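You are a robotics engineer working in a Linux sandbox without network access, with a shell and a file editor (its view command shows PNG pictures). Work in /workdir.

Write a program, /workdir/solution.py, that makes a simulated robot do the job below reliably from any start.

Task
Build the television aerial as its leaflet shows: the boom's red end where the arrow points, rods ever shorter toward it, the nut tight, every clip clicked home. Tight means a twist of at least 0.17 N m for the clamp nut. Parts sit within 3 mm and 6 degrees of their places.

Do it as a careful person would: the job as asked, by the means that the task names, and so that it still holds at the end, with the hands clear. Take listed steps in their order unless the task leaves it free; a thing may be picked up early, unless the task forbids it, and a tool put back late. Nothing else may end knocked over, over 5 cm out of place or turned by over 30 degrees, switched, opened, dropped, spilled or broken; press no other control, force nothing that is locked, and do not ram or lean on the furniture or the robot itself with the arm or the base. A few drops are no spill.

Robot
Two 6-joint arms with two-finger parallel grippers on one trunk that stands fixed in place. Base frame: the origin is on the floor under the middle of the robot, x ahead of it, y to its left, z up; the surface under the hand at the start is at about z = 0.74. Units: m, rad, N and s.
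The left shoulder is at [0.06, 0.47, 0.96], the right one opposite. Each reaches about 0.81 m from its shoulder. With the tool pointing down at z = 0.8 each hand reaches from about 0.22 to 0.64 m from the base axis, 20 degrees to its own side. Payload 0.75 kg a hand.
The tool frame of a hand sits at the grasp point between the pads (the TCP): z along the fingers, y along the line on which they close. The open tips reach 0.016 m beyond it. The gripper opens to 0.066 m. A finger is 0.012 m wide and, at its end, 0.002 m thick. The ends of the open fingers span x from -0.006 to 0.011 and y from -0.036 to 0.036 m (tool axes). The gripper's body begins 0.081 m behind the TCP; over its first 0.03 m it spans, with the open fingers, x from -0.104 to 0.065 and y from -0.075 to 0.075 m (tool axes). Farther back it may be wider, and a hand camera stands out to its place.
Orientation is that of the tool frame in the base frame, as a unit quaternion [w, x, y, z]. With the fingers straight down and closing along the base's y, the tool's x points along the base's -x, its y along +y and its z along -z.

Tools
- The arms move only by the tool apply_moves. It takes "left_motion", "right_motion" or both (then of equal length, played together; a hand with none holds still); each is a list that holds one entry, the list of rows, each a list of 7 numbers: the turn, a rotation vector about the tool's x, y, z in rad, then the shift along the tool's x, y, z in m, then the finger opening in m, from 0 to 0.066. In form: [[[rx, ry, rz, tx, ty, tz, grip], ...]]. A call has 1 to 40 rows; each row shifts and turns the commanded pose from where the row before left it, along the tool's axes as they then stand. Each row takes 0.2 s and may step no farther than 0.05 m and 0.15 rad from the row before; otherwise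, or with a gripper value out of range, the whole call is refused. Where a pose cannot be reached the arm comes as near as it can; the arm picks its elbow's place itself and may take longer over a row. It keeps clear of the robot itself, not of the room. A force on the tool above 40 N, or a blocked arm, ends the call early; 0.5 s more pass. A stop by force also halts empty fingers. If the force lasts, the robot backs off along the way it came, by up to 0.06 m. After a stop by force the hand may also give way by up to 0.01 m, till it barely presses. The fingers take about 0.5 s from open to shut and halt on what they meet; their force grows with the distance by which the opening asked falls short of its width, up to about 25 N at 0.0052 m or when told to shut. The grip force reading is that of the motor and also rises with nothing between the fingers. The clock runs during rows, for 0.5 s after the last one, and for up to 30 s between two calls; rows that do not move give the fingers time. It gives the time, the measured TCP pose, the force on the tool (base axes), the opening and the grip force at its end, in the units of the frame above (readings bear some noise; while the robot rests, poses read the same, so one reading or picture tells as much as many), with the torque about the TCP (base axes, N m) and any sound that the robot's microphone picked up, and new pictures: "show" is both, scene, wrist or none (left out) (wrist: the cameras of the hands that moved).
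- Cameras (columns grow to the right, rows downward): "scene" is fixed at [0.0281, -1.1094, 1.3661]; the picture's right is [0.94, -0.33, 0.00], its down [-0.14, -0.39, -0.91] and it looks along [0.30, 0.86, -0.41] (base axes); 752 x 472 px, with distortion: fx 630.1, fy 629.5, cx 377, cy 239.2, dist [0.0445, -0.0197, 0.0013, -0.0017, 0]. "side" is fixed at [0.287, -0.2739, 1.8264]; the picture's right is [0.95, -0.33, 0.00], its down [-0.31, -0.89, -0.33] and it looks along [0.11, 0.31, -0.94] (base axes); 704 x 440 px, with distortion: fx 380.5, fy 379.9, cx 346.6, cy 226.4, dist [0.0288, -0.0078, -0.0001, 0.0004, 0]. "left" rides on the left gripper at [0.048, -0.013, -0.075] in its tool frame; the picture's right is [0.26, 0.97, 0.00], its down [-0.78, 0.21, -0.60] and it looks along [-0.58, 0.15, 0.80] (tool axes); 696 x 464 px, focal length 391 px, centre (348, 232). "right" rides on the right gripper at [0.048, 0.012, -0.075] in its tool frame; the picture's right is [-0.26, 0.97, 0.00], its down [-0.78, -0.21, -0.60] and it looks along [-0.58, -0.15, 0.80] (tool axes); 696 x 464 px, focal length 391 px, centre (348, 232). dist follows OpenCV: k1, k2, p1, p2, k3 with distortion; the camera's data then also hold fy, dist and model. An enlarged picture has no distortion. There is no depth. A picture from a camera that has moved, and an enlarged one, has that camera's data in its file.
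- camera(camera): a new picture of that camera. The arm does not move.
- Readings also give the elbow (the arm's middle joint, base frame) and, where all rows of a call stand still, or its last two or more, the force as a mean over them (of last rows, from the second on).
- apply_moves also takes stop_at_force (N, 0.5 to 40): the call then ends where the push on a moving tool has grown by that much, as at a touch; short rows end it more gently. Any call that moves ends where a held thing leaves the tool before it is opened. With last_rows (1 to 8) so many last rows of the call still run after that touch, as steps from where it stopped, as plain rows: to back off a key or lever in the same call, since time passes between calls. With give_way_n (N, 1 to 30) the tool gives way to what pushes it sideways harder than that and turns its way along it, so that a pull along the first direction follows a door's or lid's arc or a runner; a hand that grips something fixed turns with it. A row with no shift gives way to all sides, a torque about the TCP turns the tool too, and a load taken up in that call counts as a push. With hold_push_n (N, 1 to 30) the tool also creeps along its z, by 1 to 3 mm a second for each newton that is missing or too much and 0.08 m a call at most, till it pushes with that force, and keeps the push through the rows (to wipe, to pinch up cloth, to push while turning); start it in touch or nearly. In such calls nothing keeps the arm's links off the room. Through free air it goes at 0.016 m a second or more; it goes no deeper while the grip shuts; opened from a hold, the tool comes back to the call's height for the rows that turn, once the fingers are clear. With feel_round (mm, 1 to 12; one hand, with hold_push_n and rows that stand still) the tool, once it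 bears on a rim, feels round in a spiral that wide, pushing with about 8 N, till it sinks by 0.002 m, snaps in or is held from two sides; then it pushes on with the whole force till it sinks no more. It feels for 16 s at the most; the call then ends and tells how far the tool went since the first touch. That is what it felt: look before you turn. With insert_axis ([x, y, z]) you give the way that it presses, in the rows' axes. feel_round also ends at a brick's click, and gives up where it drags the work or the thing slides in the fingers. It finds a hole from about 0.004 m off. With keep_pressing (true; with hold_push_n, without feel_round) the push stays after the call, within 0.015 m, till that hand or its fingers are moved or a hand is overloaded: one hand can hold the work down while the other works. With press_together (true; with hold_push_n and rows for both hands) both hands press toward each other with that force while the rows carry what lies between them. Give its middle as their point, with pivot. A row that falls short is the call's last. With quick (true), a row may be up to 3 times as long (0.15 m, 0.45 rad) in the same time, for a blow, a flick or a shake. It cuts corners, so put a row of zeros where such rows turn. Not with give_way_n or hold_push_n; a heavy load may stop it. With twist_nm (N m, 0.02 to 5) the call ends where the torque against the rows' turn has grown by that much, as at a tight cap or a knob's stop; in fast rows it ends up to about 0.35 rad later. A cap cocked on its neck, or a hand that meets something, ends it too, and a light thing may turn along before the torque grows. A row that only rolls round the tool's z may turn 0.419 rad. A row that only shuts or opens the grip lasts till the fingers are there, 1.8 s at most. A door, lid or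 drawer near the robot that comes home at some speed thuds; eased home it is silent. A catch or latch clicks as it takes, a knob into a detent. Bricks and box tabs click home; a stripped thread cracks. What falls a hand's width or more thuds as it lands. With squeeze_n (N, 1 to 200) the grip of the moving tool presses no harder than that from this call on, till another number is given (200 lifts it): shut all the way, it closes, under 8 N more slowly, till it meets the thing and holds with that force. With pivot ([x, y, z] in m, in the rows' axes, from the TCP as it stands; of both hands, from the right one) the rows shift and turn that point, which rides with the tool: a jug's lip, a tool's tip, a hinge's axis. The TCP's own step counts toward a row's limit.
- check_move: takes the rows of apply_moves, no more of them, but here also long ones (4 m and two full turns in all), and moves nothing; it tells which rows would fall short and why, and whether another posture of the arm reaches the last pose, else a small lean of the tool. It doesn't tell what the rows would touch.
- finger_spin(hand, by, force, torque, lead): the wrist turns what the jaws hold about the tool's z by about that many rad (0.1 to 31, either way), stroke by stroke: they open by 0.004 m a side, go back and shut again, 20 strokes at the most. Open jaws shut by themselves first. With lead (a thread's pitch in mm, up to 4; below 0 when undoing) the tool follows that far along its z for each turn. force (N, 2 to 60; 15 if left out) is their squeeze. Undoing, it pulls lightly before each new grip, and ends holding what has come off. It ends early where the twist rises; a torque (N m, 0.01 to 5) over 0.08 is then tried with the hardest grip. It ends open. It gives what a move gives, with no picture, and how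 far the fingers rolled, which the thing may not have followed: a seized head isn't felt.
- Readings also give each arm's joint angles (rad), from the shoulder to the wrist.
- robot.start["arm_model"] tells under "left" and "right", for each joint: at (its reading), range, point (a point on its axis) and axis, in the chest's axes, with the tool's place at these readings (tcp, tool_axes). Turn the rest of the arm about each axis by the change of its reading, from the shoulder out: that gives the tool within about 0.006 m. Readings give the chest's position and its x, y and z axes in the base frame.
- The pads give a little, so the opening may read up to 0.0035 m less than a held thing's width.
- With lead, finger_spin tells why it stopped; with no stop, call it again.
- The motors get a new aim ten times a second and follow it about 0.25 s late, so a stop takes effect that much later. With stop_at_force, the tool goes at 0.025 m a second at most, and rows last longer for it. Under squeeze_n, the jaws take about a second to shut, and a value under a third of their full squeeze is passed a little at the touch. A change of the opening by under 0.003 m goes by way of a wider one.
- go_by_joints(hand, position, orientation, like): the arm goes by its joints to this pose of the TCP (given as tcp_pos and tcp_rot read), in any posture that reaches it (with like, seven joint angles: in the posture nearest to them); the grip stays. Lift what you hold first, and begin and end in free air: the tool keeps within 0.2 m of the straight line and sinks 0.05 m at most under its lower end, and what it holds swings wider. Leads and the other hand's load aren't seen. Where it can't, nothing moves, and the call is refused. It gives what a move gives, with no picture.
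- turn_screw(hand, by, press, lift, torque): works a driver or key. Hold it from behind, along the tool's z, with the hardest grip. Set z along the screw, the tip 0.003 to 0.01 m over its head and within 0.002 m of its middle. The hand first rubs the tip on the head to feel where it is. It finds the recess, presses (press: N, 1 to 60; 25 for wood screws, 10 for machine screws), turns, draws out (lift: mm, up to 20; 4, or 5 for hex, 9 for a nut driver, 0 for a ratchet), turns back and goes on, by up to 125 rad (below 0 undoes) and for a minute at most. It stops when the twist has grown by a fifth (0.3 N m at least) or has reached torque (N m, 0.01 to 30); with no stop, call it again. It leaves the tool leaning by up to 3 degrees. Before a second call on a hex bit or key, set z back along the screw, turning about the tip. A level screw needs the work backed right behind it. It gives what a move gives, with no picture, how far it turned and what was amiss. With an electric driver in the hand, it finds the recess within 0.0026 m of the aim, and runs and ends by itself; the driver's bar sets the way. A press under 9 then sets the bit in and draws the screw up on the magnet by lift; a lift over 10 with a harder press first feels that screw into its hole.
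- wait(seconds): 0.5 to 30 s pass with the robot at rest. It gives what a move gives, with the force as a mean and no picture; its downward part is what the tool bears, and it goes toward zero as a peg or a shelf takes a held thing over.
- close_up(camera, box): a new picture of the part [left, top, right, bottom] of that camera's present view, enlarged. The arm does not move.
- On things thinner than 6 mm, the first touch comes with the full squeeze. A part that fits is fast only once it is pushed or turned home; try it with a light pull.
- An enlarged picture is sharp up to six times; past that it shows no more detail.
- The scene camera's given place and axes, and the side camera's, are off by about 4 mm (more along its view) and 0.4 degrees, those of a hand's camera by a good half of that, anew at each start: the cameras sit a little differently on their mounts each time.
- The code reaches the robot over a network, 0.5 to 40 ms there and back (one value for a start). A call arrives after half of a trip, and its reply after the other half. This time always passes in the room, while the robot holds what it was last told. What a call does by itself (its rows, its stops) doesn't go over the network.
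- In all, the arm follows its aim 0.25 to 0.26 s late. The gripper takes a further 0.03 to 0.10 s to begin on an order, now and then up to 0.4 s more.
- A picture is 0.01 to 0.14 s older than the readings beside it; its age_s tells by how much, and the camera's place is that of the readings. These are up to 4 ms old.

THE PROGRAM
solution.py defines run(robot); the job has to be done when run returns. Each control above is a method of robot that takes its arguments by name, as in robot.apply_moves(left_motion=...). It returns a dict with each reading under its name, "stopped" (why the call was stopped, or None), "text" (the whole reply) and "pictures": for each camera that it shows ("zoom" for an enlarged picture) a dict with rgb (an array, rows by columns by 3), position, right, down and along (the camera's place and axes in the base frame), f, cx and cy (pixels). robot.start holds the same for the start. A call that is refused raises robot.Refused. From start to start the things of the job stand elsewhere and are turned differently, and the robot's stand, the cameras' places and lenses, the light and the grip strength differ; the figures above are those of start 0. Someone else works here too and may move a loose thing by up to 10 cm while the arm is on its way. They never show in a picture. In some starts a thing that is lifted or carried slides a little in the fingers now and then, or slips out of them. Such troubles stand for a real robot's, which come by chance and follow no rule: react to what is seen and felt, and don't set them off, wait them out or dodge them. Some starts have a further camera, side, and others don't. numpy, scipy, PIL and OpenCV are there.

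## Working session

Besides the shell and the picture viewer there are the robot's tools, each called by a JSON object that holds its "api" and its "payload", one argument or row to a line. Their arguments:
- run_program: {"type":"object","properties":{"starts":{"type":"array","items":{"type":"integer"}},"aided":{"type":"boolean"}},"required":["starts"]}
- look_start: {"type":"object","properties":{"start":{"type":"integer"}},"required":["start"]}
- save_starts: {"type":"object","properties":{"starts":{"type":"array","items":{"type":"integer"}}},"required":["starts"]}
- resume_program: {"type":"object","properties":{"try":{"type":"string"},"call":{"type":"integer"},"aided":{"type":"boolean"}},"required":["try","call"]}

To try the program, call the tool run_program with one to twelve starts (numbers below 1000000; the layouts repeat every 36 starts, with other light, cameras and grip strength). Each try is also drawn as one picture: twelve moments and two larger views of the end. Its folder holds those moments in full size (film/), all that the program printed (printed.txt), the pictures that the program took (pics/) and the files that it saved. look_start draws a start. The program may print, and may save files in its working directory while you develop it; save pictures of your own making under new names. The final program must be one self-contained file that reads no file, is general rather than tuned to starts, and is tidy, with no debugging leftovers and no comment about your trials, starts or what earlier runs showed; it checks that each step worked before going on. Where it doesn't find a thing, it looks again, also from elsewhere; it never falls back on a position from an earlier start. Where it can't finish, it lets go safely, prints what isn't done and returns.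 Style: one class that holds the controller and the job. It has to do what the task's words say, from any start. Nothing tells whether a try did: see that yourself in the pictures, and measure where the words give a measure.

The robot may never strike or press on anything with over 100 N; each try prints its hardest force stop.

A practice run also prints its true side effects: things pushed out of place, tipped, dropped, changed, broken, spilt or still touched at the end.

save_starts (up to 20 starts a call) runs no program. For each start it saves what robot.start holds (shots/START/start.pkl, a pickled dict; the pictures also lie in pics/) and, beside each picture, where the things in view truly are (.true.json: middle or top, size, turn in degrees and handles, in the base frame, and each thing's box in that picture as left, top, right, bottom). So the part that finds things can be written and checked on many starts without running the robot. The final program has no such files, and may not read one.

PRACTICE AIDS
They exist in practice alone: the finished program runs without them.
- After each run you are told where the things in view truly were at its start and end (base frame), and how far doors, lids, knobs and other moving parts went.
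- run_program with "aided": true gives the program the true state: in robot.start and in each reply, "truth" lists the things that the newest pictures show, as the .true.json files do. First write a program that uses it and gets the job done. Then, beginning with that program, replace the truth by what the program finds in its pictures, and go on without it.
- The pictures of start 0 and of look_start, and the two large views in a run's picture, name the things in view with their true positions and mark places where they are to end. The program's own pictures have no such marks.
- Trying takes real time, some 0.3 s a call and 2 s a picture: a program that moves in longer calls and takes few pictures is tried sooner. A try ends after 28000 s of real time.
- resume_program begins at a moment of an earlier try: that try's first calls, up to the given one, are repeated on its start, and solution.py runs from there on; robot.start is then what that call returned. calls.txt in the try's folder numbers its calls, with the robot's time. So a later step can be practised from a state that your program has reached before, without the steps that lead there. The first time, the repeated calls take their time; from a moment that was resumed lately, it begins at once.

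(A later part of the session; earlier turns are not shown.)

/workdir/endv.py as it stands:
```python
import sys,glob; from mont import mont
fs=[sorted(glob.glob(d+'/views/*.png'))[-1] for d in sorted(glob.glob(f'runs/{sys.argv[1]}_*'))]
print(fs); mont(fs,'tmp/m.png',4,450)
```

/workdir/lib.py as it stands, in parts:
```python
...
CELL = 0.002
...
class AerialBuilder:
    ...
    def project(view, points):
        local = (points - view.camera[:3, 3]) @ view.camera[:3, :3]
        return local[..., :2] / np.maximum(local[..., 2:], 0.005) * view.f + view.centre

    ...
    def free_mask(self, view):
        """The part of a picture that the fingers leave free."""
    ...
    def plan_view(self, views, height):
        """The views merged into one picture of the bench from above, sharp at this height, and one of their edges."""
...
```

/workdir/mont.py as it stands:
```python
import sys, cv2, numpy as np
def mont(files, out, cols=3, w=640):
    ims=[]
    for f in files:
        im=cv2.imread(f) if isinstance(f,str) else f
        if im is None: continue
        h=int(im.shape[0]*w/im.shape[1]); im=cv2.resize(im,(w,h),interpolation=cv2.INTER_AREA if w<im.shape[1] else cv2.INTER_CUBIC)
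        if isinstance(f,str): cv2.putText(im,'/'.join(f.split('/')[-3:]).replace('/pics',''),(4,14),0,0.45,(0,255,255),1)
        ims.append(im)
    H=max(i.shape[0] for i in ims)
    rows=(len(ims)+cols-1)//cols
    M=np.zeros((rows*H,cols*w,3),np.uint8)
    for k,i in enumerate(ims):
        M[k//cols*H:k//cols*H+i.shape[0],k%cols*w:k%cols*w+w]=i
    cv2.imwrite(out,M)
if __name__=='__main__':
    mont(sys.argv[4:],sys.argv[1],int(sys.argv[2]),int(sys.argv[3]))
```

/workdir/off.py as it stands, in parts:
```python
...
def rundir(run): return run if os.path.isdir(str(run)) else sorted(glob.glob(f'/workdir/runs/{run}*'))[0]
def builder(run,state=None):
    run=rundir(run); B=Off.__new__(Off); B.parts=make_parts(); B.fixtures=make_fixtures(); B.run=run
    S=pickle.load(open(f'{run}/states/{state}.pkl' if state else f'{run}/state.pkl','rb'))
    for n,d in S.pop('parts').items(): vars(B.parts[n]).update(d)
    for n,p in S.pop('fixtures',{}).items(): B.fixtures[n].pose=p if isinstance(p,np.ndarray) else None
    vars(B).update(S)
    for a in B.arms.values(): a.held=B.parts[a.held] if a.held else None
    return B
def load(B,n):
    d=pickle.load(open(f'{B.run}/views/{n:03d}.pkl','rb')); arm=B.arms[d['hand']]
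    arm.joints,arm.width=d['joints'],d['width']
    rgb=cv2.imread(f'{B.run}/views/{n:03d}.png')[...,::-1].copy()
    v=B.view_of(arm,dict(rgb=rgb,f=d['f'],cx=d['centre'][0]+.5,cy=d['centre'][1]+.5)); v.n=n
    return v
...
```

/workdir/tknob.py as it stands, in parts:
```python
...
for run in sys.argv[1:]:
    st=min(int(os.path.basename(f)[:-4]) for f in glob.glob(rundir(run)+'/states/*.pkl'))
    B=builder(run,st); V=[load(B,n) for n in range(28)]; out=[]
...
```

```bash
cd /workdir; cat rep.sh; ./rep.sh 051 | cut -c1-260; grep -v " f[0-9]* \|sight\|SAVED\|   off\|stroke" runs/051_start56/log.txt | cut -c1-170 | head -90
```

```text
#!/bin/bash
# rep.sh RUN : short report of a batch
for d in runs/$1_*; do echo "== $d $(tail -1 $d/log.txt | cut -c1-70) done:$(grep -c DONE $d/log.txt) sights:$(grep -c sight $d/log.txt)"; grep "TROUBLE\|pop\|thud\|crack\|press\|Error\|MISSING \['\|stopped\|torques" $d/log.txt | grep -v "torque grew" | cut -c1-150 | head -${2:-12}; done
== runs/051_start28 [1195.5 c659] SAVED end real 1697 cpu 90 MB 523 done:18 sights:91
[589.2 c290] torques [21.2 20.2 14.9 10.9 15.   7.   7.   2.   1.   3.  16.9 28.9 30.  29.  29.  28.  30.  33.  38.  37.  42.  39. ] 0.378
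== runs/051_start29 [1072.3 c604] SAVED end real 1567 cpu 86 MB 498 done:18 sights:89
[519.9 c244] torques [-1.  -3.   2.1 10.1 10.  18.1 17.2 21.1 32.1 28.  31.  33.  28.  35.  34.  36.  35.  38.  40. ] 0.366
== runs/051_start30 [1410.2 c794] SAVED end real 1978 cpu 97 MB 515 done:20 sights:97
[102.1 c31] TROUBLE the nut is not where it was
[563.5 c258] torques [20.6 17.5 17.5 19.4 33.  21.5 28.4 40.7 27.4 37.  42.9 30.4 27.4 36.  24.7 34.  30.7 18.4 16.4 26.9 17.4 12.4  5.9 13.  24.  26.
[692.5 c338]    ROBOT ['heard: pop']
[706.0 c353] press brown director 2 3
[728.6 c367] press brown director 2 3
[751.3 c381] press red director 2 3
[769.6 c395] press knob 2 3
[803.8 c416]    ROBOT ['heard: pop']
[978.5 c520]    ROBOT ['heard: pop']
[988.6 c531] press blue director 6 7
[1010.1 c544] press blue director 6 7
[1031.5 c557] press green director 6 7
== runs/051_start31 [1149.9 c682] SAVED end real 1634 cpu 108 MB 527 done:18 sights:117
[520.4 c260] torques [24.9 24.9 17.9 25.  28.9 25.  31.  31.9 34.1 35.  34.  34.1 34.2 30.  27.  26.9 30.8 21.  22.9 29.2 -3.2 32.3 45.5 31.9  2.9 14.
[834.5 c459] TROUBLE the grey director is not where it was
[898.7 c496] TROUBLE the dipole is not where it was
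== runs/051_start32 [1154.7 c616] SAVED end real 1595 cpu 91 MB 501 done:18 sights:77
[135.6 c44] TROUBLE the foot is not where it was
[592.0 c273] torques [ 6.2  8.8  5.8 -8.9 11.9 19.8 27.9 26.9 30.9 26.1 31.8 29.1 27.9 39.  39.9 37.2 36. ] 0.36
== runs/051_start56 [1173.8 c671] SAVED end real 1685 cpu 90 MB 493 done:18 sights:122
[505.1 c236] torques [25.9 23.1 31.  28.9 25.9 25.  26.9 26.9 23.1 21.1 16.1 15.1 14.1 15.1  6.1  4.1  5.1 -5.   2.1 17.1 27.1 31.1 32.1 29.1 32.1 34.
[807.1 c431] TROUBLE the blue director is not where it was
== runs/051_start60 [1019.8 c557] SAVED end real 1473 cpu 91 MB 503 done:18 sights:81
[509.1 c245] torques [ 5.   2.  -2.8 13.6 17.3 20.8 30.7 31.6 29.6 27.2 29.8 35.8 35.7 36.7 31.6 37.8 33.2 41.8] 0.362
[551.2 c267] TROUBLE the red director is not where it was
== runs/051_start63 [1251.8 c748] SAVED end real 1846 cpu 112 MB 511 done:18 sights:138
[200.4 c79] TROUBLE the knob lies the other way round
[210.0 c81] TROUBLE the knob lies the other way round
[620.9 c314] torques [11.  11.1 10.2  7.2  3.2  6.8  9.8  6.7  4.4 23.7 19.4 32.8 30.3 34.7 28.5 29.4 28.5 38.7 26.4 25.5 24.5 22.4 23.3 33.6 26.4 26.
[635.0 c321] TROUBLE the red director is not where it was
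[40.3 c15] hand left [105.  100.5  94.5] [-0.8  0.9 -3.  -1.3 -0.1  2.1] 0.624
[40.3 c15] hand right [ 99.9 101.6  98.5] [ 1.9 -0.6 -0.4  0.6 -4.   2.4] 0.606
[40.3 c15] calibrated 1135 0.34
[40.3 c15] MISSING []
[40.3 c15] shift boom right 27.9 [ 302.6 -167.9  759.6] -94.1
[80.6 c19]    settle [ 1.6 -0.1  1.3 -0.5 -6.3 -0. ] -0.5
[82.2 c20]    settle [ 1.   0.3  0.4  0.4 -7.1 -2.4] -2.4
[83.3 c21] gripped boom 14.6 15 32.4
[102.0 c30] shift foot right 2.99 [410.  -70.  738.9] 85
[111.3 c33]    settle [-0.6 -0.8 -2.6 -0.1 -1.  -0.2] -0.9
[112.9 c34]    settle [-0.4 -1.   1.6 -4.4  2.1 -4.6] -0.9
[114.4 c35]    settle [ 0.8  0.6  1.5  1.9 -4.8 -0.2] -1.1
[115.6 c36] gripped foot 23.8 24 32.7
[123.2 c37] slid [-4.6  3.1 -1.2  2.3  3.5 17.9]
[124.3 c38] slid [-2.7  3.  -0.9  4.4 -0.6  7.9]
[128.9 c42] seat knob right 1.2 [  -0.2   -0.1 -100. ]
[136.8 c45]    settle [-0.4  0.3 -0.9 -1.4  1.8  2.1] -1.5
[137.9 c46] gripped knob 20.5 22 33.3
[161.4 c66]    ROBOT ['heard: snap']
[165.7 c70] DONE knob
[165.7 c70] seat boom right 0.833 [  -0.5   -0.2 -100. ]
[173.2 c73]    settle [-1.3 -0.1 -2.  -0.5  1.8  3.7] -0.3
[174.7 c74]    settle [ 0.4 -0.5 -0.6 -6.2  1.   3.1] -1
[175.8 c75] gripped boom 14.6 15 33
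[201.3 c95] DONE boom
[201.3 c95] seat washer right 1.76 [   0.4   -0.3 -100. ]
[208.7 c98]    settle [-1.3 -0.9 -1.  -1.8  0.7 -1.3] -0.5
[210.2 c99]    settle [-0.7 -0.8 -0.6 -1.8  0.9 -2.2] -1.6
[211.4 c100] gripped washer 10.8 12 32.6
[232.4 c120] DONE washer
[232.4 c120] seat nut right 0.486 [  1.5  12.4 -99.2]
[244.4 c123]    settle [-1.4 -1.5 -2.2 -2.1  6.1 -0.7] -0.2
[245.9 c124]    settle [-0.3 -1.7  0.4 -4.   3.1  0.3] -2.4
[247.5 c125]    settle [-0.1  0.3  0.2 -0.4  1.7  1.2] -1.7
[248.6 c126] gripped nut 20.5 22 33.5
[268.8 c139] DONE nut
[280.9 c142]    settle [-0.6 -1.9 -1.1 -4.2  4.2 -1.8] -0.1
[282.5 c143]    settle [ 0.1  0.7  1.4  1.7  1.3 -2.9] 0.5
[309.6 c151]    settle [ 1.1  1.6 -0.7  2.4 -2.6  0.6] -2.4
[311.1 c152]    settle [-0.3  0.3  0.6  0.2 -0.5  1. ] -0.5
[337.5 c160]    settle [-0.2 -0.5  0.9 -1.3  0.9 -4.2] -1.2
[363.4 c168]    settle [-0.4 -1.3 -1.4 -3.2  0.8 -2. ] 0.6
[365.0 c169]    settle [-0.6 -0.9 -0.5 -4.4  3.4 -1.9] 0.7
[389.0 c177]    settle [ 0.2 -0.5 -0.4 -3.2  1.2  2. ] -0.2
[416.8 c185]    settle [ 0.3 -1.1 -2.4 -7.8  1.7 -3. ] 0.7
[418.3 c186]    settle [-0.3  1.1  1.  -0.4 -0.9 -2.5] -1.6
[444.3 c194]    settle [-0.1  0.1 -0.2  0.2 -0.6  0.5] -0.6
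[458.2 c197]    ROBOT ['stopped in row 38 (right hand): the torque grew by the amount asked; the commanded pose is now the measured one']
[471.5 c202]    settle [ 0.8  0.7  3.2  5.3 -3.8 -9.9] -0.1
[473.0 c203]    settle [ 0.8  0.8  1.7  7.1 -5.2 -5.8] -0.7
[474.6 c204]    settle [-0.5 -0.5  1.6  1.4  2.1 -6.8] 1.3
[505.1 c236] torques [25.9 23.1 31.  28.9 25.9 25.  26.9 26.9 23.1 21.1 16.1 15.1 14.1 15.1  6.1  4.1  5.1 -5.   2.1 17.1 27.1 31.1 32.1 29.1 32.1 34.1 36.2 38.  37.  38.
[509.7 c240] shift red director left 5.18 [311.3 -68.3 746.9] -4.13
[522.7 c244]    settle [-0.8 -0.8  0.3 -0.5 -3.7 -1.7] 0.5
[523.8 c245] gripped red director 10.8 12 33.1
[537.2 c253] seat red director right 0.378 [   0.3   -0.2 -100. ]
[548.2 c257]    settle [-0.4 -1.5  0.3 -2.5  2.3  2. ] -0.6
[549.8 c258]    settle [-0.2 -0.9  0.4  0.3  0.8  2.4] -0.8
[550.9 c259] gripped red director 10.8 12 32.5
[619.2 c330]    ROBOT ['heard: snap']
[623.5 c334] DONE red director
[623.5 c334] shift brown director left 3.52 [314.9 -18.4 746.9] -4.13
[639.4 c338]    settle [ 0.4  2.5 -2.5  4.5  0.9  4.3] -0.7
[641.0 c339]    settle [ 1.2 -0.7  2.2 -3.4 -5.3  1. ] -2
[642.6 c340]    settle [-0.9  0.4 -4.3  0.3  3.   0.4] -0.1
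[644.1 c341]    settle [-0.3  0.5  0.4 -0.4 -1.3  0.3] -0.5
[645.3 c342] gripped brown director 10.8 12 33
[664.3 c351] seat brown director right 0.403 [   0.4   -0.  -100. ]
[675.3 c355]    settle [ 1.4 -0.   0.2 -3.  -1.5  0.4] -0.8
[676.8 c356]    settle [ 1.5  0.1  1.7  2.7 -4.7 -5.5] -0.3
[678.4 c357]    settle [ 1.2 -0.5  0.5 -0.8 -2.7 -3.6] -2.2
[679.5 c358] gripped brown director 10.8 12 33
[693.1 c370]    ROBOT ['heard: snap']
[697.3 c374] DONE brown director
[697.3 c374] seat orange director left 4.18 [ 38.7  -3.1 -92.2]
[712.2 c378]    settle [-0.6  0.6 -0.3 -1.4  2.5  5.7] -0.3
[713.3 c379] gripped orange director 10.8 12 33.2
[725.8 c389]    ROBOT ['heard: snap']
[730.5 c393] DONE orange director
[730.5 c393] seat yellow director left 1.99 [ 25.   -2.8 -96.8]
[740.4 c396]    settle [-0.8 -0.1 -1.6  0.1 -0.5 -4.2] -1
[741.9 c397]    settle [ 0.4 -0.3  0.2  2.7  2.5 -1.7] -1.6
[743.1 c398] gripped yellow director 10.8 12 33.4
[757.3 c408]    ROBOT ['heard: snap']
[762.4 c412] DONE yellow director
[762.4 c412] seat green director left 1 [ 12.5  -1.6 -99.2]
[774.3 c415]    settle [ 0.6  0.4 -1.2  2.3  1.7 -5.4] -0.7
[775.4 c416] gripped green director 10.8 12 32.7
[792.2 c425]    ROBOT ['heard: snap']
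[797.2 c429] DONE green director
```

View /workdir/runs/051_start56/film.png

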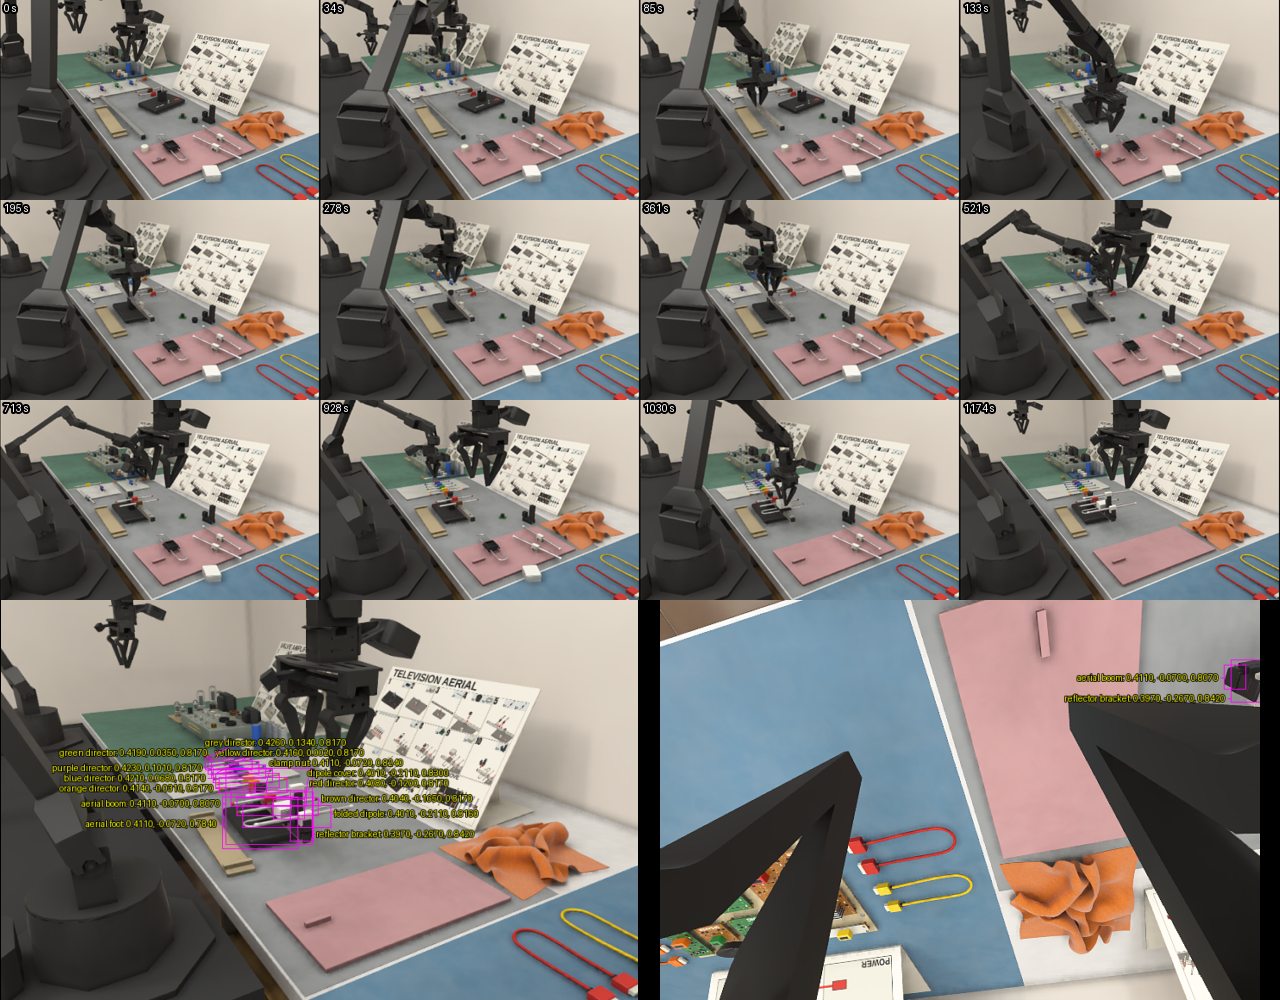

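```bash
cd /workdir && cat tmp/t4.py; cat tmp/t3.py; grep -v " f[0-9]* \|sight\|SAVED\|   off\|stroke\|settle" runs/051_start56/log.txt | cut -c1-170 | sed -n '35,70p'; python3 - <<'E'
from off import *
B=builder('051_start56',15); V=[load(B,n) for n in range(28)]
print(B.station,B.table)
pl=B.plan_view(V,B.table+0.01)
pic=np.uint8(np.clip(pl.picture,0,255))[...,::-1].copy(); pic=cv2.resize(pic,None,fx=2,fy=2)
cv2.imwrite('tmp/m.png',pic[::-1,::-1])
E
```

```text
from off import *
import sys
ims=[]
for run,state,name,lo,hi in eval(sys.argv[1]):
    B=builder(run,state); p=B.parts[name]; c=apply(p.pose,p.shape.centre); print(run,c*1e3,p.pose[:3,2])
    for n in range(lo,hi):
        v=load(B,n); px=B.project(v,c); d=(c-v.camera[:3,3])@v.camera[:3,2]
        if d>0 and 20<px[0]<676 and 20<px[1]<444 and B.free_mask(v)[int(px[1]),int(px[0])]:
            r=int(p.shape.radius*1.5*v.f/d); im=cv2.getRectSubPix(v.rgb[...,::-1].copy(),(2*r,2*r),(float(px[0]),float(px[1]))); im=cv2.resize(im,(170,170),interpolation=cv2.INTER_CUBIC)
            cv2.putText(im,f'v{n} {unit(v.camera[:3,3]-c)@p.pose[:3,2]:.2f}',(4,16),0,.5,(0,255,255),1); ims.append(im)
mont(ims[:48],'tmp/m.png',8,170)
from off import *
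import sys
run,name,state=sys.argv[1:4]; lo,hi=int(sys.argv[4]),int(sys.argv[5])
B=builder(run,state); p=B.parts[name]; ims=[]
c=apply(p.pose,p.shape.centre)
for n in range(lo,hi):
    v=load(B,n); px=B.project(v,c); d=(c-v.camera[:3,3])@v.camera[:3,2]
    if d>0 and 0<px[0]<696 and 0<px[1]<464 and B.free_mask(v)[int(px[1]),int(px[0])]:
        im=draw(B,v,[(p.shape,p.pose)]); im=cv2.getRectSubPix(im,(260,200),(float(px[0]),float(px[1]))); cv2.putText(im,f'v{n}',(4,16),0,.55,(0,255,255),2); ims.append(im)
print(len(ims)); ims=ims[::len(ims)//30+1]
mont(ims,'tmp/m.png',6,230)
[679.5 c358] gripped brown director 10.8 12 33
[693.1 c370]    ROBOT ['heard: snap']
[697.3 c374] DONE brown director
[697.3 c374] seat orange director left 4.18 [ 38.7  -3.1 -92.2]
[713.3 c379] gripped orange director 10.8 12 33.2
[725.8 c389]    ROBOT ['heard: snap']
[730.5 c393] DONE orange director
[730.5 c393] seat yellow director left 1.99 [ 25.   -2.8 -96.8]
[743.1 c398] gripped yellow director 10.8 12 33.4
[757.3 c408]    ROBOT ['heard: snap']
[762.4 c412] DONE yellow director
[762.4 c412] seat green director left 1 [ 12.5  -1.6 -99.2]
[775.4 c416] gripped green director 10.8 12 32.7
[792.2 c425]    ROBOT ['heard: snap']
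[797.2 c429] DONE green director
[797.2 c429] seat blue director left 0.813 [ 12.9  -1.5 -99.2]
[807.1 c431] TROUBLE the blue director is not where it was
[822.1 c436] shift blue director left 13.5 [511.1 268.2 747.6] 85.9
[845.4 c443] gripped blue director 4.4 6 32.8
[853.6 c446]    slid blue director 0.512 0.582
[859.8 c451] seat blue director left 0.695 [  -0.1   -0.4 -100. ]
[868.2 c455] gripped blue director 10.8 12 32.3
[882.0 c465]    ROBOT ['heard: snap']
[887.0 c469] DONE blue director
[887.0 c469] seat purple director left 0.456 [   0.1   -0.1 -100. ]
[895.5 c473] gripped purple director 10.8 12 33.3
[906.7 c481]    ROBOT ['heard: snap']
[911.1 c485] DONE purple director
[911.1 c485] seat grey director left 1.7 [   0.    -0.3 -100. ]
[920.2 c489] gripped grey director 10.8 12 32.5
[931.6 c497]    ROBOT ['heard: snap']
[936.2 c501] DONE grey director
[936.2 c501] seat dipole right 0.0526 [  -0.1   -0.2 -100. ]
[953.8 c509] gripped dipole 41.8 43 32.8
[964.8 c517]    ROBOT ['heard: snap']
[969.0 c521] DONE dipole
-0.08888683121074584 0.7389303928167645
```

View /workdir/tmp/m.png

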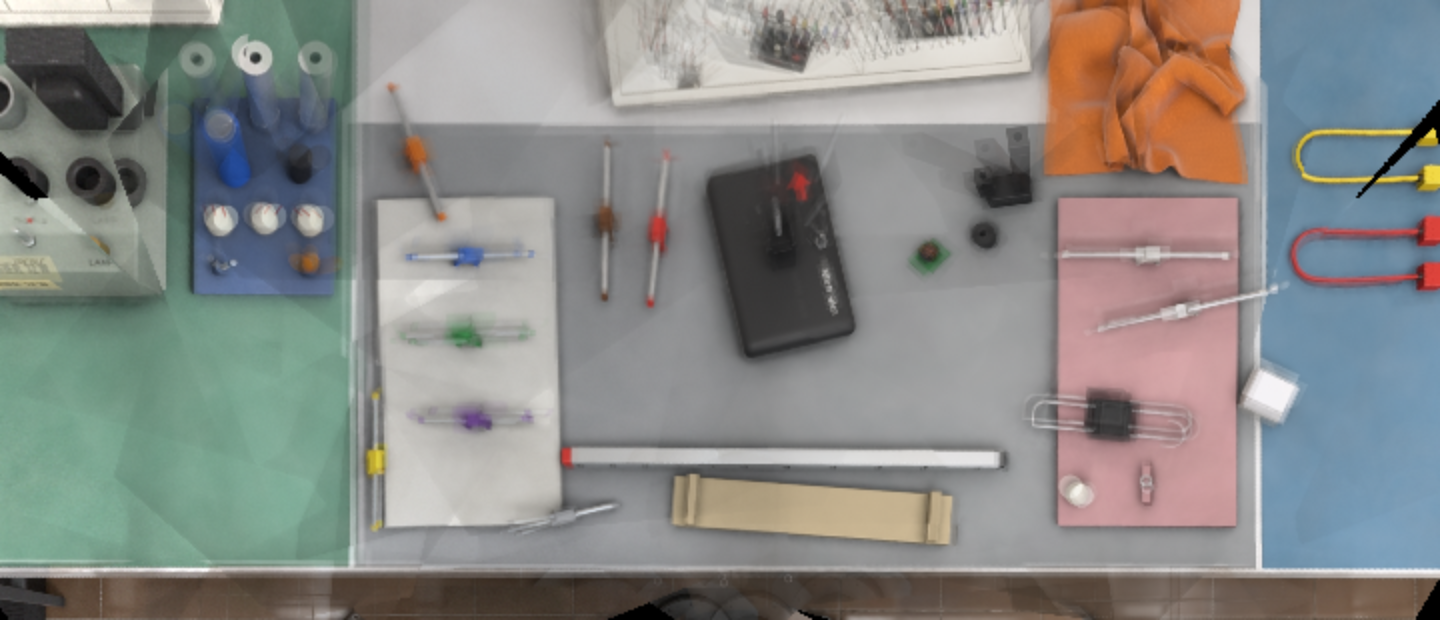

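```bash
cd /workdir && grep -n "c42[9]\|c43[0-9]\|c44[0-9]\|c45[0-1]" runs/051_start56/log.txt | cut -c1-150; cat > tspot.py <<'E'
"""crops of a world point in all views: tspot.py RUN x y z r lo hi"""
from off import *
B=builder(sys.argv[1]); c=np.array(list(map(float,sys.argv[2:5]))); R=float(sys.argv[5]); ims=[]
for n in range(int(sys.argv[6]),min(int(sys.argv[7]),len(glob.glob(B.run+'/views/*.png')))):
    v=load(B,n); px=B.project(v,c); d=(c-v.camera[:3,3])@v.camera[:3,2]
    if d>0 and 5<px[0]<690 and 5<px[1]<459 and B.free_mask(v)[int(px[1]),int(px[0])]:
        r=int(R*v.f/d); im=cv2.getRectSubPix(v.rgb[...,::-1].copy(),(2*r,2*r),(float(px[0]),float(px[1]))); im=cv2.resize(im,(200,200),interpolation=cv2.INTER_CUBIC)
        cv2.putText(im,f'v{n} c{pickle.load(open(f"{B.run}/views/{n:03d}.pkl","rb"))["call"]}',(4,16),0,.5,(0,255,255),1); ims.append(im)
print(len(ims)); mont(ims[::len(ims)//36+1],'tmp/m.png',7,200)
E
python3 tspot.py 051_start56 0.555 0.41 0.76 0.07 0 500
```

```text
435:[797.2 c429]  f238 track foot v [162] 0.62 of 1281 [ 0.  -0.6  0.1 -2.  -1.8  0.8]
436:[797.2 c429]  f239 check green director v [162] 0.60 of 133 [  0.1  -1.   -2.1 -26.1  -5.5  -1. ]
437:[797.2 c429] DONE green director
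438:[797.2 c429] SAVED  real 1177 cpu 59 MB 493
439:[797.2 c429] seat blue director left 0.813 [ 12.9  -1.5 -99.2]
440:[805.8 c430]  f240 track blue director v [163] 0.50 of 140 [-0.3  0.5 -2.5  2.1 -0.3 -5.3]
441:[807.1 c431]  f241 track blue director v [163, 164] 0.00 of 185 [-0.   0.1 -0.6  0.   0.4  0.2]
442:[807.1 c431]  f242 track blue director v [164] 0.00 of 195 [  0.8   0.2  -0.1  -1.4   1.3 -11. ]
443:[807.1 c431] TROUBLE the blue director is not where it was
444:[807.1 c431] SAVED  real 1188 cpu 60 MB 493
445:[822.1 c436]  f243 find blue director v [167, 166] 0.67 of 96 [0.]
446:[822.1 c436] shift blue director left 13.5 [511.1 268.2 747.6] 85.9
447:[836.0 c437]  f244 track blue director v [170] 0.69 of 117 [ 0.9 -0.3 -1.  -1.3  0.2  6. ]
448:[837.6 c438]  f245 track blue director v [170, 171] 0.69 of 207 [ 0.1  0.1 -0.1 -3.6 -3.2 -1.2]
449:[839.6 c439]    settle [-0.2  0.9 -2.3 -0.8 -1.5  3.7] -0.7
450:[841.2 c440]    settle [-1.9  0.5 -2.2  6.9  8.5 -4.2] 0.7
451:[842.7 c441]    settle [-1.2  0.3 -2.   3.5  6.1  1.7] 0.4
452:[844.3 c442]    settle [-1.1  0.3 -1.9  2.9  5.7  2.6] 1.3
453:[845.4 c443] gripped blue director 4.4 6 32.8
454:[845.4 c443]    off [ 0.4 -1.8  1.2  4.9  2.8  0.9]
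455:[847.0 c444]  f246 hold blue director v [172] 0.50 of 216 [ -0.    0.8   0.4 -36.3 -33.8   4.2]
456:[853.6 c446]    slid blue director 0.512 0.582
457:[853.6 c446]  f247 hold blue director v [173] 0.58 of 214 [ -0.1   0.1  -0.5 -47.  -34.6  -5.9]
458:[859.8 c451]  f248 track blue director v [174] 0.66 of 114 [ -0.6   1.5  -2.    0.8  -0.8 -46.3]
459:[859.8 c451] SAVED  real 1258 cpu 70 MB 493
460:[859.8 c451] seat blue director left 0.695 [  -0.1   -0.4 -100. ]
18
```

View /workdir/tmp/m.png

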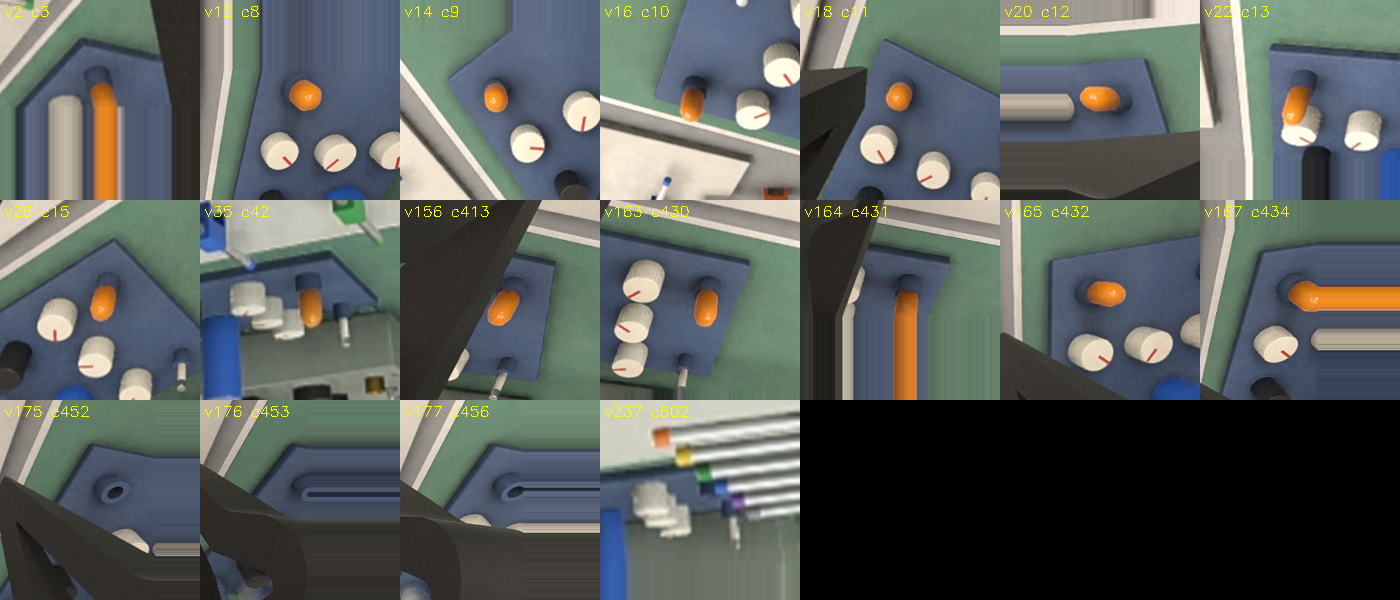

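```bash
cd /workdir && grep "^c4[3-5][0-9] " runs/051_start56/readings.txt | sed -n '7,22p' | cut -c1-170; cat src/08_gripper.py; python3 - <<'E'
from off import *
ims=[]
for run in ['051_start28','051_start29','051_start30','051_start31','051_start32','051_start60','050_start21','050_start22','050_start23','048_start37','048_start38','048_start39']:
    st=min(int(os.path.basename(f)[:-4]) for f in glob.glob(rundir(run)+'/states/*.pkl'))
    B=builder(run,st); V=[load(B,n) for n in range(28)]
    pl=B.plan_view(V,B.table+0.015)
    pic=np.uint8(np.clip(pl.picture,0,255))[...,::-1].copy()
    pic=np.pad(pic,((0,0),(100,100),(0,0)))
    c=int((B.station+0.72)/CELL)+100
    for s in (-1,1): pic[:,c+s*255]=(0,0,255)
    pic[175,:]=(0,0,255)
    pic=np.hstack([pic[:,c-330:c-190],pic[:,c+190:c+330]])[::-1,::-1].copy(); cv2.putText(pic,'%s %.0f'%(run[-2:],B.station*1e3),(100,290),0,.5,(0,255,255),1); ims.append(pic)
mont(ims,'tmp/m.png',4,380)
E
```

```text
c436 822.1 l [503.8 256.6 921.3] F [-23.8   9.4  -1.9] T [ -8. -41.   2.] q [-22.2  56.9  28.6  -9.9 121.9 -16.5] w 65.7 0
c437 836.0 l [450.9 221.3 827.7] F [ 1.9 -2.2  4.7] T [29. 18. 17.] q [-40.7  23.1 111.7  43.7  30.1  12.4] w 65.7 0
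c438 837.6 l [472.3 223.1 784.3] F [-7.6  5.2  5. ] T [26.  7. 20.] q [-38.4  31.2 108.1  48.5  26.2   8.3] w 13.1 0
c439 839.6 l [486.4 222.6 765.9] F [-2.2  1.4 -0.7] T [-6. -2. -3.] q [-37.2  35.1 105.5  51.4  24.3   6.3] w 13.1 0
c440 841.2 l [488.1 223.  765.8] F [ 1.4 -0.3  0.7] T [5. 3. 3.] q [-37.1  35.2 105.6  53.1  23.9   4.1] w 12.9 0
c441 842.7 l [487.5 223.1 765.6] F [3.5 0.1 0.4] T [-10. -11. -17.] q [-37.1  35.2 105.7  52.9  23.9   4.7] w 12.3 0
c442 844.3 l [487.4 223.1 765.5] F [0.8 1.5 1.3] T [-18. -12. -21.] q [-37.1  35.2 105.7  52.8  23.9   4.8] w 12.2 0
c443 845.4 l [487.2 223.2 765.5] F [0.3 0.4 0.5] T [-32.  -7. -17.] q [-37.1  35.2 105.7  52.7  24.    4.8] w 4.4 33
c444 847.0 l [485.5 223.4 803.4] F [ 1.1 -0.8 -8. ] T [-28. -10. -22.] q [-37.2  29.7 105.9  43.6  27.6  14.8] w 4.4 33
c445 852.6 l [541.2 278.8 788.3] F [-12.3   1.3   5.2] T [ -8.  20. -25.] q [ -2.7  51.9  79.  -62.4  70.6  37.4] w 4.4 33
c446 853.6 l [541.8 278.7 777.9] F [-12.7   1.2   4.9] T [-14.  23. -30.] q [ -2.7  53.4  78.4 -62.7  70.2  38.2] w 4.4 33
c447 855.2 l [543.1 277.2 768.3] F [-15.   -0.3   7.4] T [27. -7. 19.] q [ -2.3  57.2  74.4 -63.5  73.8  39.1] w 4.4 33
c448 856.5 l [543.6 277.  768.5] F [-1.5 -1.   0.1] T [-12.   1.   0.] q [ -2.3  57.2  74.3 -63.6  73.8  39.2] w 4.4 33
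c449 857.5 l [543.3 277.2 768.2] F [ 0.9 -0.6 -2.2] T [-19.   9. -13.] q [ -2.3  57.2  74.3 -63.4  73.8  39.1] w 23.4 0
c450 858.8 l [547.7 302.4 783.3] F [-2.4 -0.4 -6.9] T [ 11. -22.  27.] q [  0.5  55.6  74.1 -61.5  76.4  38.7] w 23.4 0
c451 859.8 l [552.5 337.2 803.7] F [-1.6 -1.4 -6.4] T [ 13. -23.  29.] q [  4.4  53.9  72.8 -59.   80.5  37.7] w 65.9 0


def finger_pieces(side, gap=0.0):
    """A finger's blade, base and knuckle, in the tool's axes."""
    def section(x0, x1, y0, y1, z):
        return [(x, side * (y + gap / 2), z) for x, y in ((x0, y0), (x1, y0), (x1, y1), (x0, y1))]

    waist = section(-21.3, 18.4, 5.45, 26.2, -36.6)
    return (solid(section(-1.75, 8.3, 0, 1.55, 16.05), waist, "black"),
            solid(waist, section(-25, 26, 6.5, 24, -68), "black"),
            prism(circle(19, (18.4, -50), 16), 1, (side * (5.3 + gap / 2), side * (24 + gap / 2)), "black"))


FINGERS = {side: shape_of(*finger_pieces(side)) for side in (-1, 1)}
PAD_MIDDLE, FINGER_END = 0.0033, 0.016
# The rail, the motor, the camera and the housing opposite it.
PALM = shape_of(block(50, 150, (-105, -78), "black"), block(70, 70, (-200, -105), "black"),
                block((25, 66), 56, (-100, -66), "black"), block((-106, -25), 60, (-150, -100), "black"))


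def lowest_of_hand(tools, openings):
    """The heights of the lowest points of the fingers and of the palm, at each of these tool poses."""
    ups, heights = tools[..., 2, :3], tools[..., 2, 3]
    lower = np.stack([ups[..., 0], -np.abs(ups[..., 1]), ups[..., 2]], -1)
    fingers = (lower @ np.vstack(FINGERS[1].corners[:2]).T).min(-1) + lower[..., 1] * openings / 2
    return heights + fingers, heights + (ups @ np.vstack(PALM.corners).T).min(-1)


def palm_beyond(tools, point, way):
    """How far the palm stays beyond a point in a direction, as the hand comes in to each of these tool poses."""
    local = (way[..., None, :] @ tools[..., :3, :3])[..., 0, :]
    nearest = (local @ np.vstack(PALM.corners).T).min(-1) - HOVER * np.maximum(local[..., 2], 0)
    return ((tools[..., :3, 3] - point) * way).sum(-1) + nearest


def gap_to_robot(tools, shoulders):
    """The room that the palm has to the trunk and to its own shoulder, on its way to each of these tool poses."""
    gaps = [palm_beyond(tools, TRUNK_EDGE, turn(-Y * angle) @ X) for angle in np.linspace(0, np.pi / 2, 5)]
    outward = unit((tools[..., :3, 3] - shoulders) * [1, 1, 0])
    return np.minimum(np.max(gaps, 0) - 0.01, palm_beyond(tools, shoulders, outward) - 0.125)
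```

View /workdir/tmp/m.png

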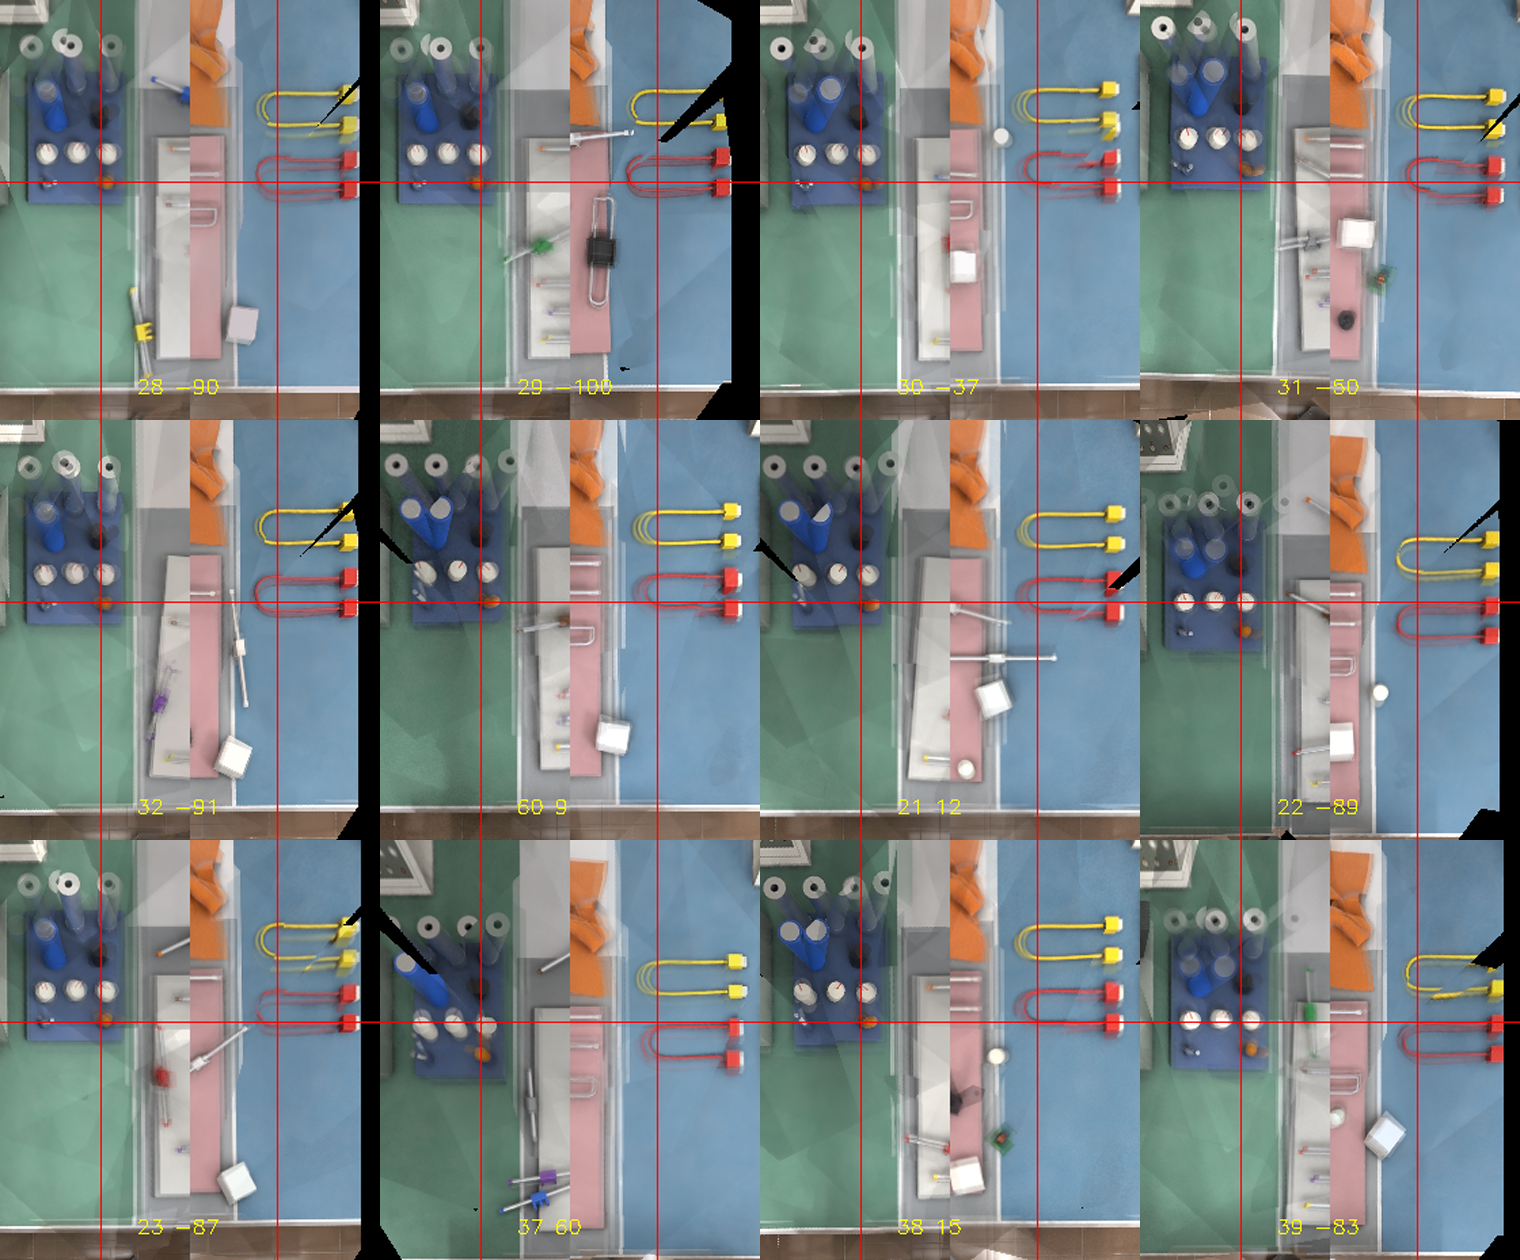

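```bash
cd /workdir && grep -v "sight\|SAVED\|   off\|stroke\|settle\|hold\|track foot" runs/051_start63/log.txt | cut -c1-150 | grep -n "knob" | head -40; echo; grep -v "SAVED\|   off\|stroke\|settle\|hold\|track foot" runs/051_start30/log.txt | cut -c1-150 | awk -F'[[ ]' '$2>660 && $2<860' | head -90
```

```text
13:[41.3 c15]  f9 find knob v [11, 17] 0.79 of 47 [0.]
14:[41.3 c15]    swapped knob
51:[189.5 c77] shift knob right 48 [ 528.2 -137.   749. ] 84
52:[198.8 c78]  f43 track knob v [49] 0.60 of 80 [ -0.1  -0.   -0.8   3.5 -44.   -4.5]
53:[200.4 c79]  f44 track knob v [49, 50] 0.59 of 109 [ 0.5 -0.3  0.2  0.2  4.1  4.5]
54:[200.4 c79] TROUBLE the knob lies the other way round
55:[200.4 c79] shift knob right 10.3 [ 528.2 -137.   737.9] -89.5
56:[208.4 c80]  f45 track knob v [51] 0.59 of 71 [  0.7   0.3  -0.4  -0.3  -4.3 -12.6]
57:[210.0 c81]  f46 track knob v [51, 52] 0.57 of 97 [-0.   0.1  0.3  0.4  3.5  6.5]
58:[210.0 c81] TROUBLE the knob lies the other way round
59:[210.0 c81] shift knob right 47.7 [ 528.2 -137.   749. ] 83.6
60:[213.8 c82]  f47 track knob v [53] 0.67 of 71 [-1.4 -0.3  0.8 -0.4 -2.  -8. ]
61:[215.2 c83]  f48 track knob v [53, 54] 0.69 of 97 [-0.2  0.3  0.2  0.8  6.5 -2.5]
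62:[218.4 c85] gripped knob 20.6 22 21
63:[231.9 c93]  f51 track knob v [57] 0.79 of 74 [-0.9 -1.5  0.6  2.8 -0.2 38.9]
64:[231.9 c93] shift knob right 9.67 [ 528.  -112.   737.9] -89.5
65:[239.4 c94]  f52 track knob v [58] 0.80 of 70 [  0.6   0.2   0.6   0.2   0.  -11.2]
66:[241.0 c95]  f53 track knob v [58, 59] 0.84 of 95 [ 0.1  0.4 -0.1  1.6 -0.2 -7.7]
67:[244.1 c97] gripped knob 21 22 20.8
68:[259.8 c105]  f56 track knob v [62] 0.71 of 73 [ 1.4  0.  -0.8  0.9 -0.7  7.4]
69:[259.8 c105] seat knob right 1.58 [ 12.4   2.4 -99.2]
70:[264.4 c106]  f57 track knob v [63] 0.83 of 74 [-0.8  1.1 -0.1  0.1  0.9 -2.3]
71:[266.0 c107]  f58 track knob v [63, 64] 0.82 of 102 [ 0.1  0.1  0.2  2.2 -0.2 -7.9]
72:[269.2 c109] gripped knob 21 22 20.9
74:[296.6 c134]  f77 check knob v [74] 0.79 of 68 [ 0.1 -0.2  0.5  3.2  0.5  0.4]
75:[296.6 c134] DONE knob

[666.0 c312]  f146 track brown director v [120] 0.49 of 154 [-0.2 -1.3 -1.5 -0.4 -2.5  8.6]
[667.4 c313]  f147 track brown director v [120, 121] 0.53 of 204 [-0.2 -0.5  0.6 -1.3  2.3 -0.5]
[672.2 c316] gripped brown director 10.8 12 33.4
[678.0 c319] sight brown director [-2.5 -2.2 32.1  3.3  8.7 -6.3]
[679.1 c321] sight brown director [-1.3 -1.  16.5  2.6  2.6  2.6]
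[680.0 c323] sight brown director [-0.7 -0.3 13.2  2.1 -1.5  2.8]
[682.4 c325] sight brown director [-0.   0.9  1.4  2.3  3.6 -1.9]
[683.7 c327] sight brown director [ 0.5  0.9 -0.5  2.9  0.2 -2.7]
[685.0 c329] sight brown director [ 0.8  0.8 -1.1  2.9 -1.1 -2.3]
[686.3 c331] sight brown director [ 0.3  1.1 -1.9  2.2 -1.4 -1.7]
[687.8 c333] sight brown director [ 0.2  1.1 -1.9  3.9  1.3 -1. ]
[689.3 c335] sight brown director [ 0.3  1.2 -2.   4.   1.1 -1.9]
[690.8 c337] sight brown director [ 0.3  1.2 -2.   5.  -0.5 -1. ]
[692.5 c338]    ROBOT ['heard: pop']
[693.7 c340] sight brown director [-1.4 -0.4 17.7  3.2  3.4  7.9]
[696.2 c342] sight brown director [ 0.1  0.9  2.9  6.5  1.7 -4.7]
[697.6 c344] sight brown director [ 0.6  0.8  0.2  2.8  0.1 -2.1]
[698.9 c346] sight brown director [ 0.7  0.9 -0.4  5.6 -0.5 -1.2]
[700.2 c348] sight brown director [ 0.9  0.9 -1.1  5.3 -2.   0.4]
[701.7 c349]    ROBOT ['heard: snap']
[706.0 c353]  f180 check brown director v [138] 0.55 of 144 [-0.   0.3 -0.8  0.2  9.6  2.2]
[706.0 c353] DONE brown director
[706.0 c353] press brown director 2 3
[711.9 c354]  f181 track brown director v [139] 0.54 of 152 [ -0.2   0.2  -0.7  -5.7 -10.2  -0.9]
[713.5 c355]  f182 track brown director v [139, 140] 0.47 of 180 [-0.5 -0.3 -0.7 -0.4  1.  -0.5]
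[716.6 c357] gripped brown director 10.8 12 32.7
[728.6 c367] press brown director 2 3
[734.5 c368]  f184 track brown director v [142] 0.55 of 138 [ 0.4 -0.4 -1.8 -0.9  2.3  4.4]
[736.1 c369]  f185 track brown director v [142, 143] 0.58 of 180 [ 0.2 -0.3 -0.   1.1 -1.  -1.8]
[739.3 c371] gripped brown director 10.8 12 32.6
[751.3 c381] press red director 2 3
[752.8 c382]  f187 track red director v [145] 0.60 of 150 [ 0.3  0.1 -0.7 -5.  -8.8  7.4]
[754.4 c383]  f188 track red director v [145, 146] 0.55 of 194 [ 0.2 -0.2  0.2 -1.2  1.2 -2.7]
[757.5 c385] gripped red director 10.8 12 33.1
[769.6 c395] press knob 2 3
[771.5 c396]  f190 track knob v [148] 0.71 of 67 [-0.3  0.4 -0.2 -2.9 -9.4  1.8]
[773.0 c397]  f191 track knob v [148, 149] 0.67 of 93 [ 0.2 -0.1  0.1  1.6  0.4 21.7]
[776.1 c399] gripped knob 20.8 22 32.6
[789.8 c410] seat brown director right 2.19 [  -1.1   -0.  -100. ]
[795.9 c411]  f193 track brown director v [151] 0.56 of 145 [ -0.5   0.3  -0.8   1.3 -11.2  -1.3]
[797.5 c412]  f194 track brown director v [151, 152] 0.49 of 182 [-0.  -0.  -0.8 -0.4  1.4  0.2]
[802.2 c415] gripped brown director 10.8 12 33.3
[803.8 c416]    ROBOT ['heard: pop']
[809.9 c418] sight brown director [  0.5   1.2  31.3  15.1 -15.1  -1.3]
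[811.0 c420] sight brown director [ 0.1  0.5 16.7 -0.2  6.  -0.6]
[813.6 c422] sight brown director [ 0.2 -0.5  1.   0.2  5.2  1.4]
[815.1 c423]    ROBOT ['heard: snap']
[819.1 c427]  f203 check brown director v [157] 0.58 of 151 [  0.1  -0.3  -0.5  -6.6 -12.3   5.5]
[819.1 c427] DONE brown director
[819.1 c427] shift orange director left 6.98 [316.2  36.4 745.5] 1.74
[827.3 c429]  f204 track orange director v [158] 0.68 of 103 [-0.1 -0.3 -0.5 -0.6  0.3 -0.1]
[828.9 c430]  f205 track orange director v [158, 159] 0.65 of 162 [ 0.  -0.   0.1  1.   1.  -2.6]
[833.5 c433] gripped orange director 4.3 6 32.7
[850.7 c441]  f208 track orange director v [162] 0.52 of 109 [ 0.9 -1.2 -0.3  0.5 -1.1 -5.2]
[850.7 c441] seat orange director right 0.965 [ 12.    0.3 -99.3]
[858.3 c443]  f209 track orange director v [163] 0.50 of 148 [-0.2 -0.7 -0.1 -0.7 -1.7  1.5]
[859.7 c444]  f210 track orange director v [163, 164] 0.47 of 202 [ 0.1 -0.2  0.1 -1.  -1.2 -0. ]
```

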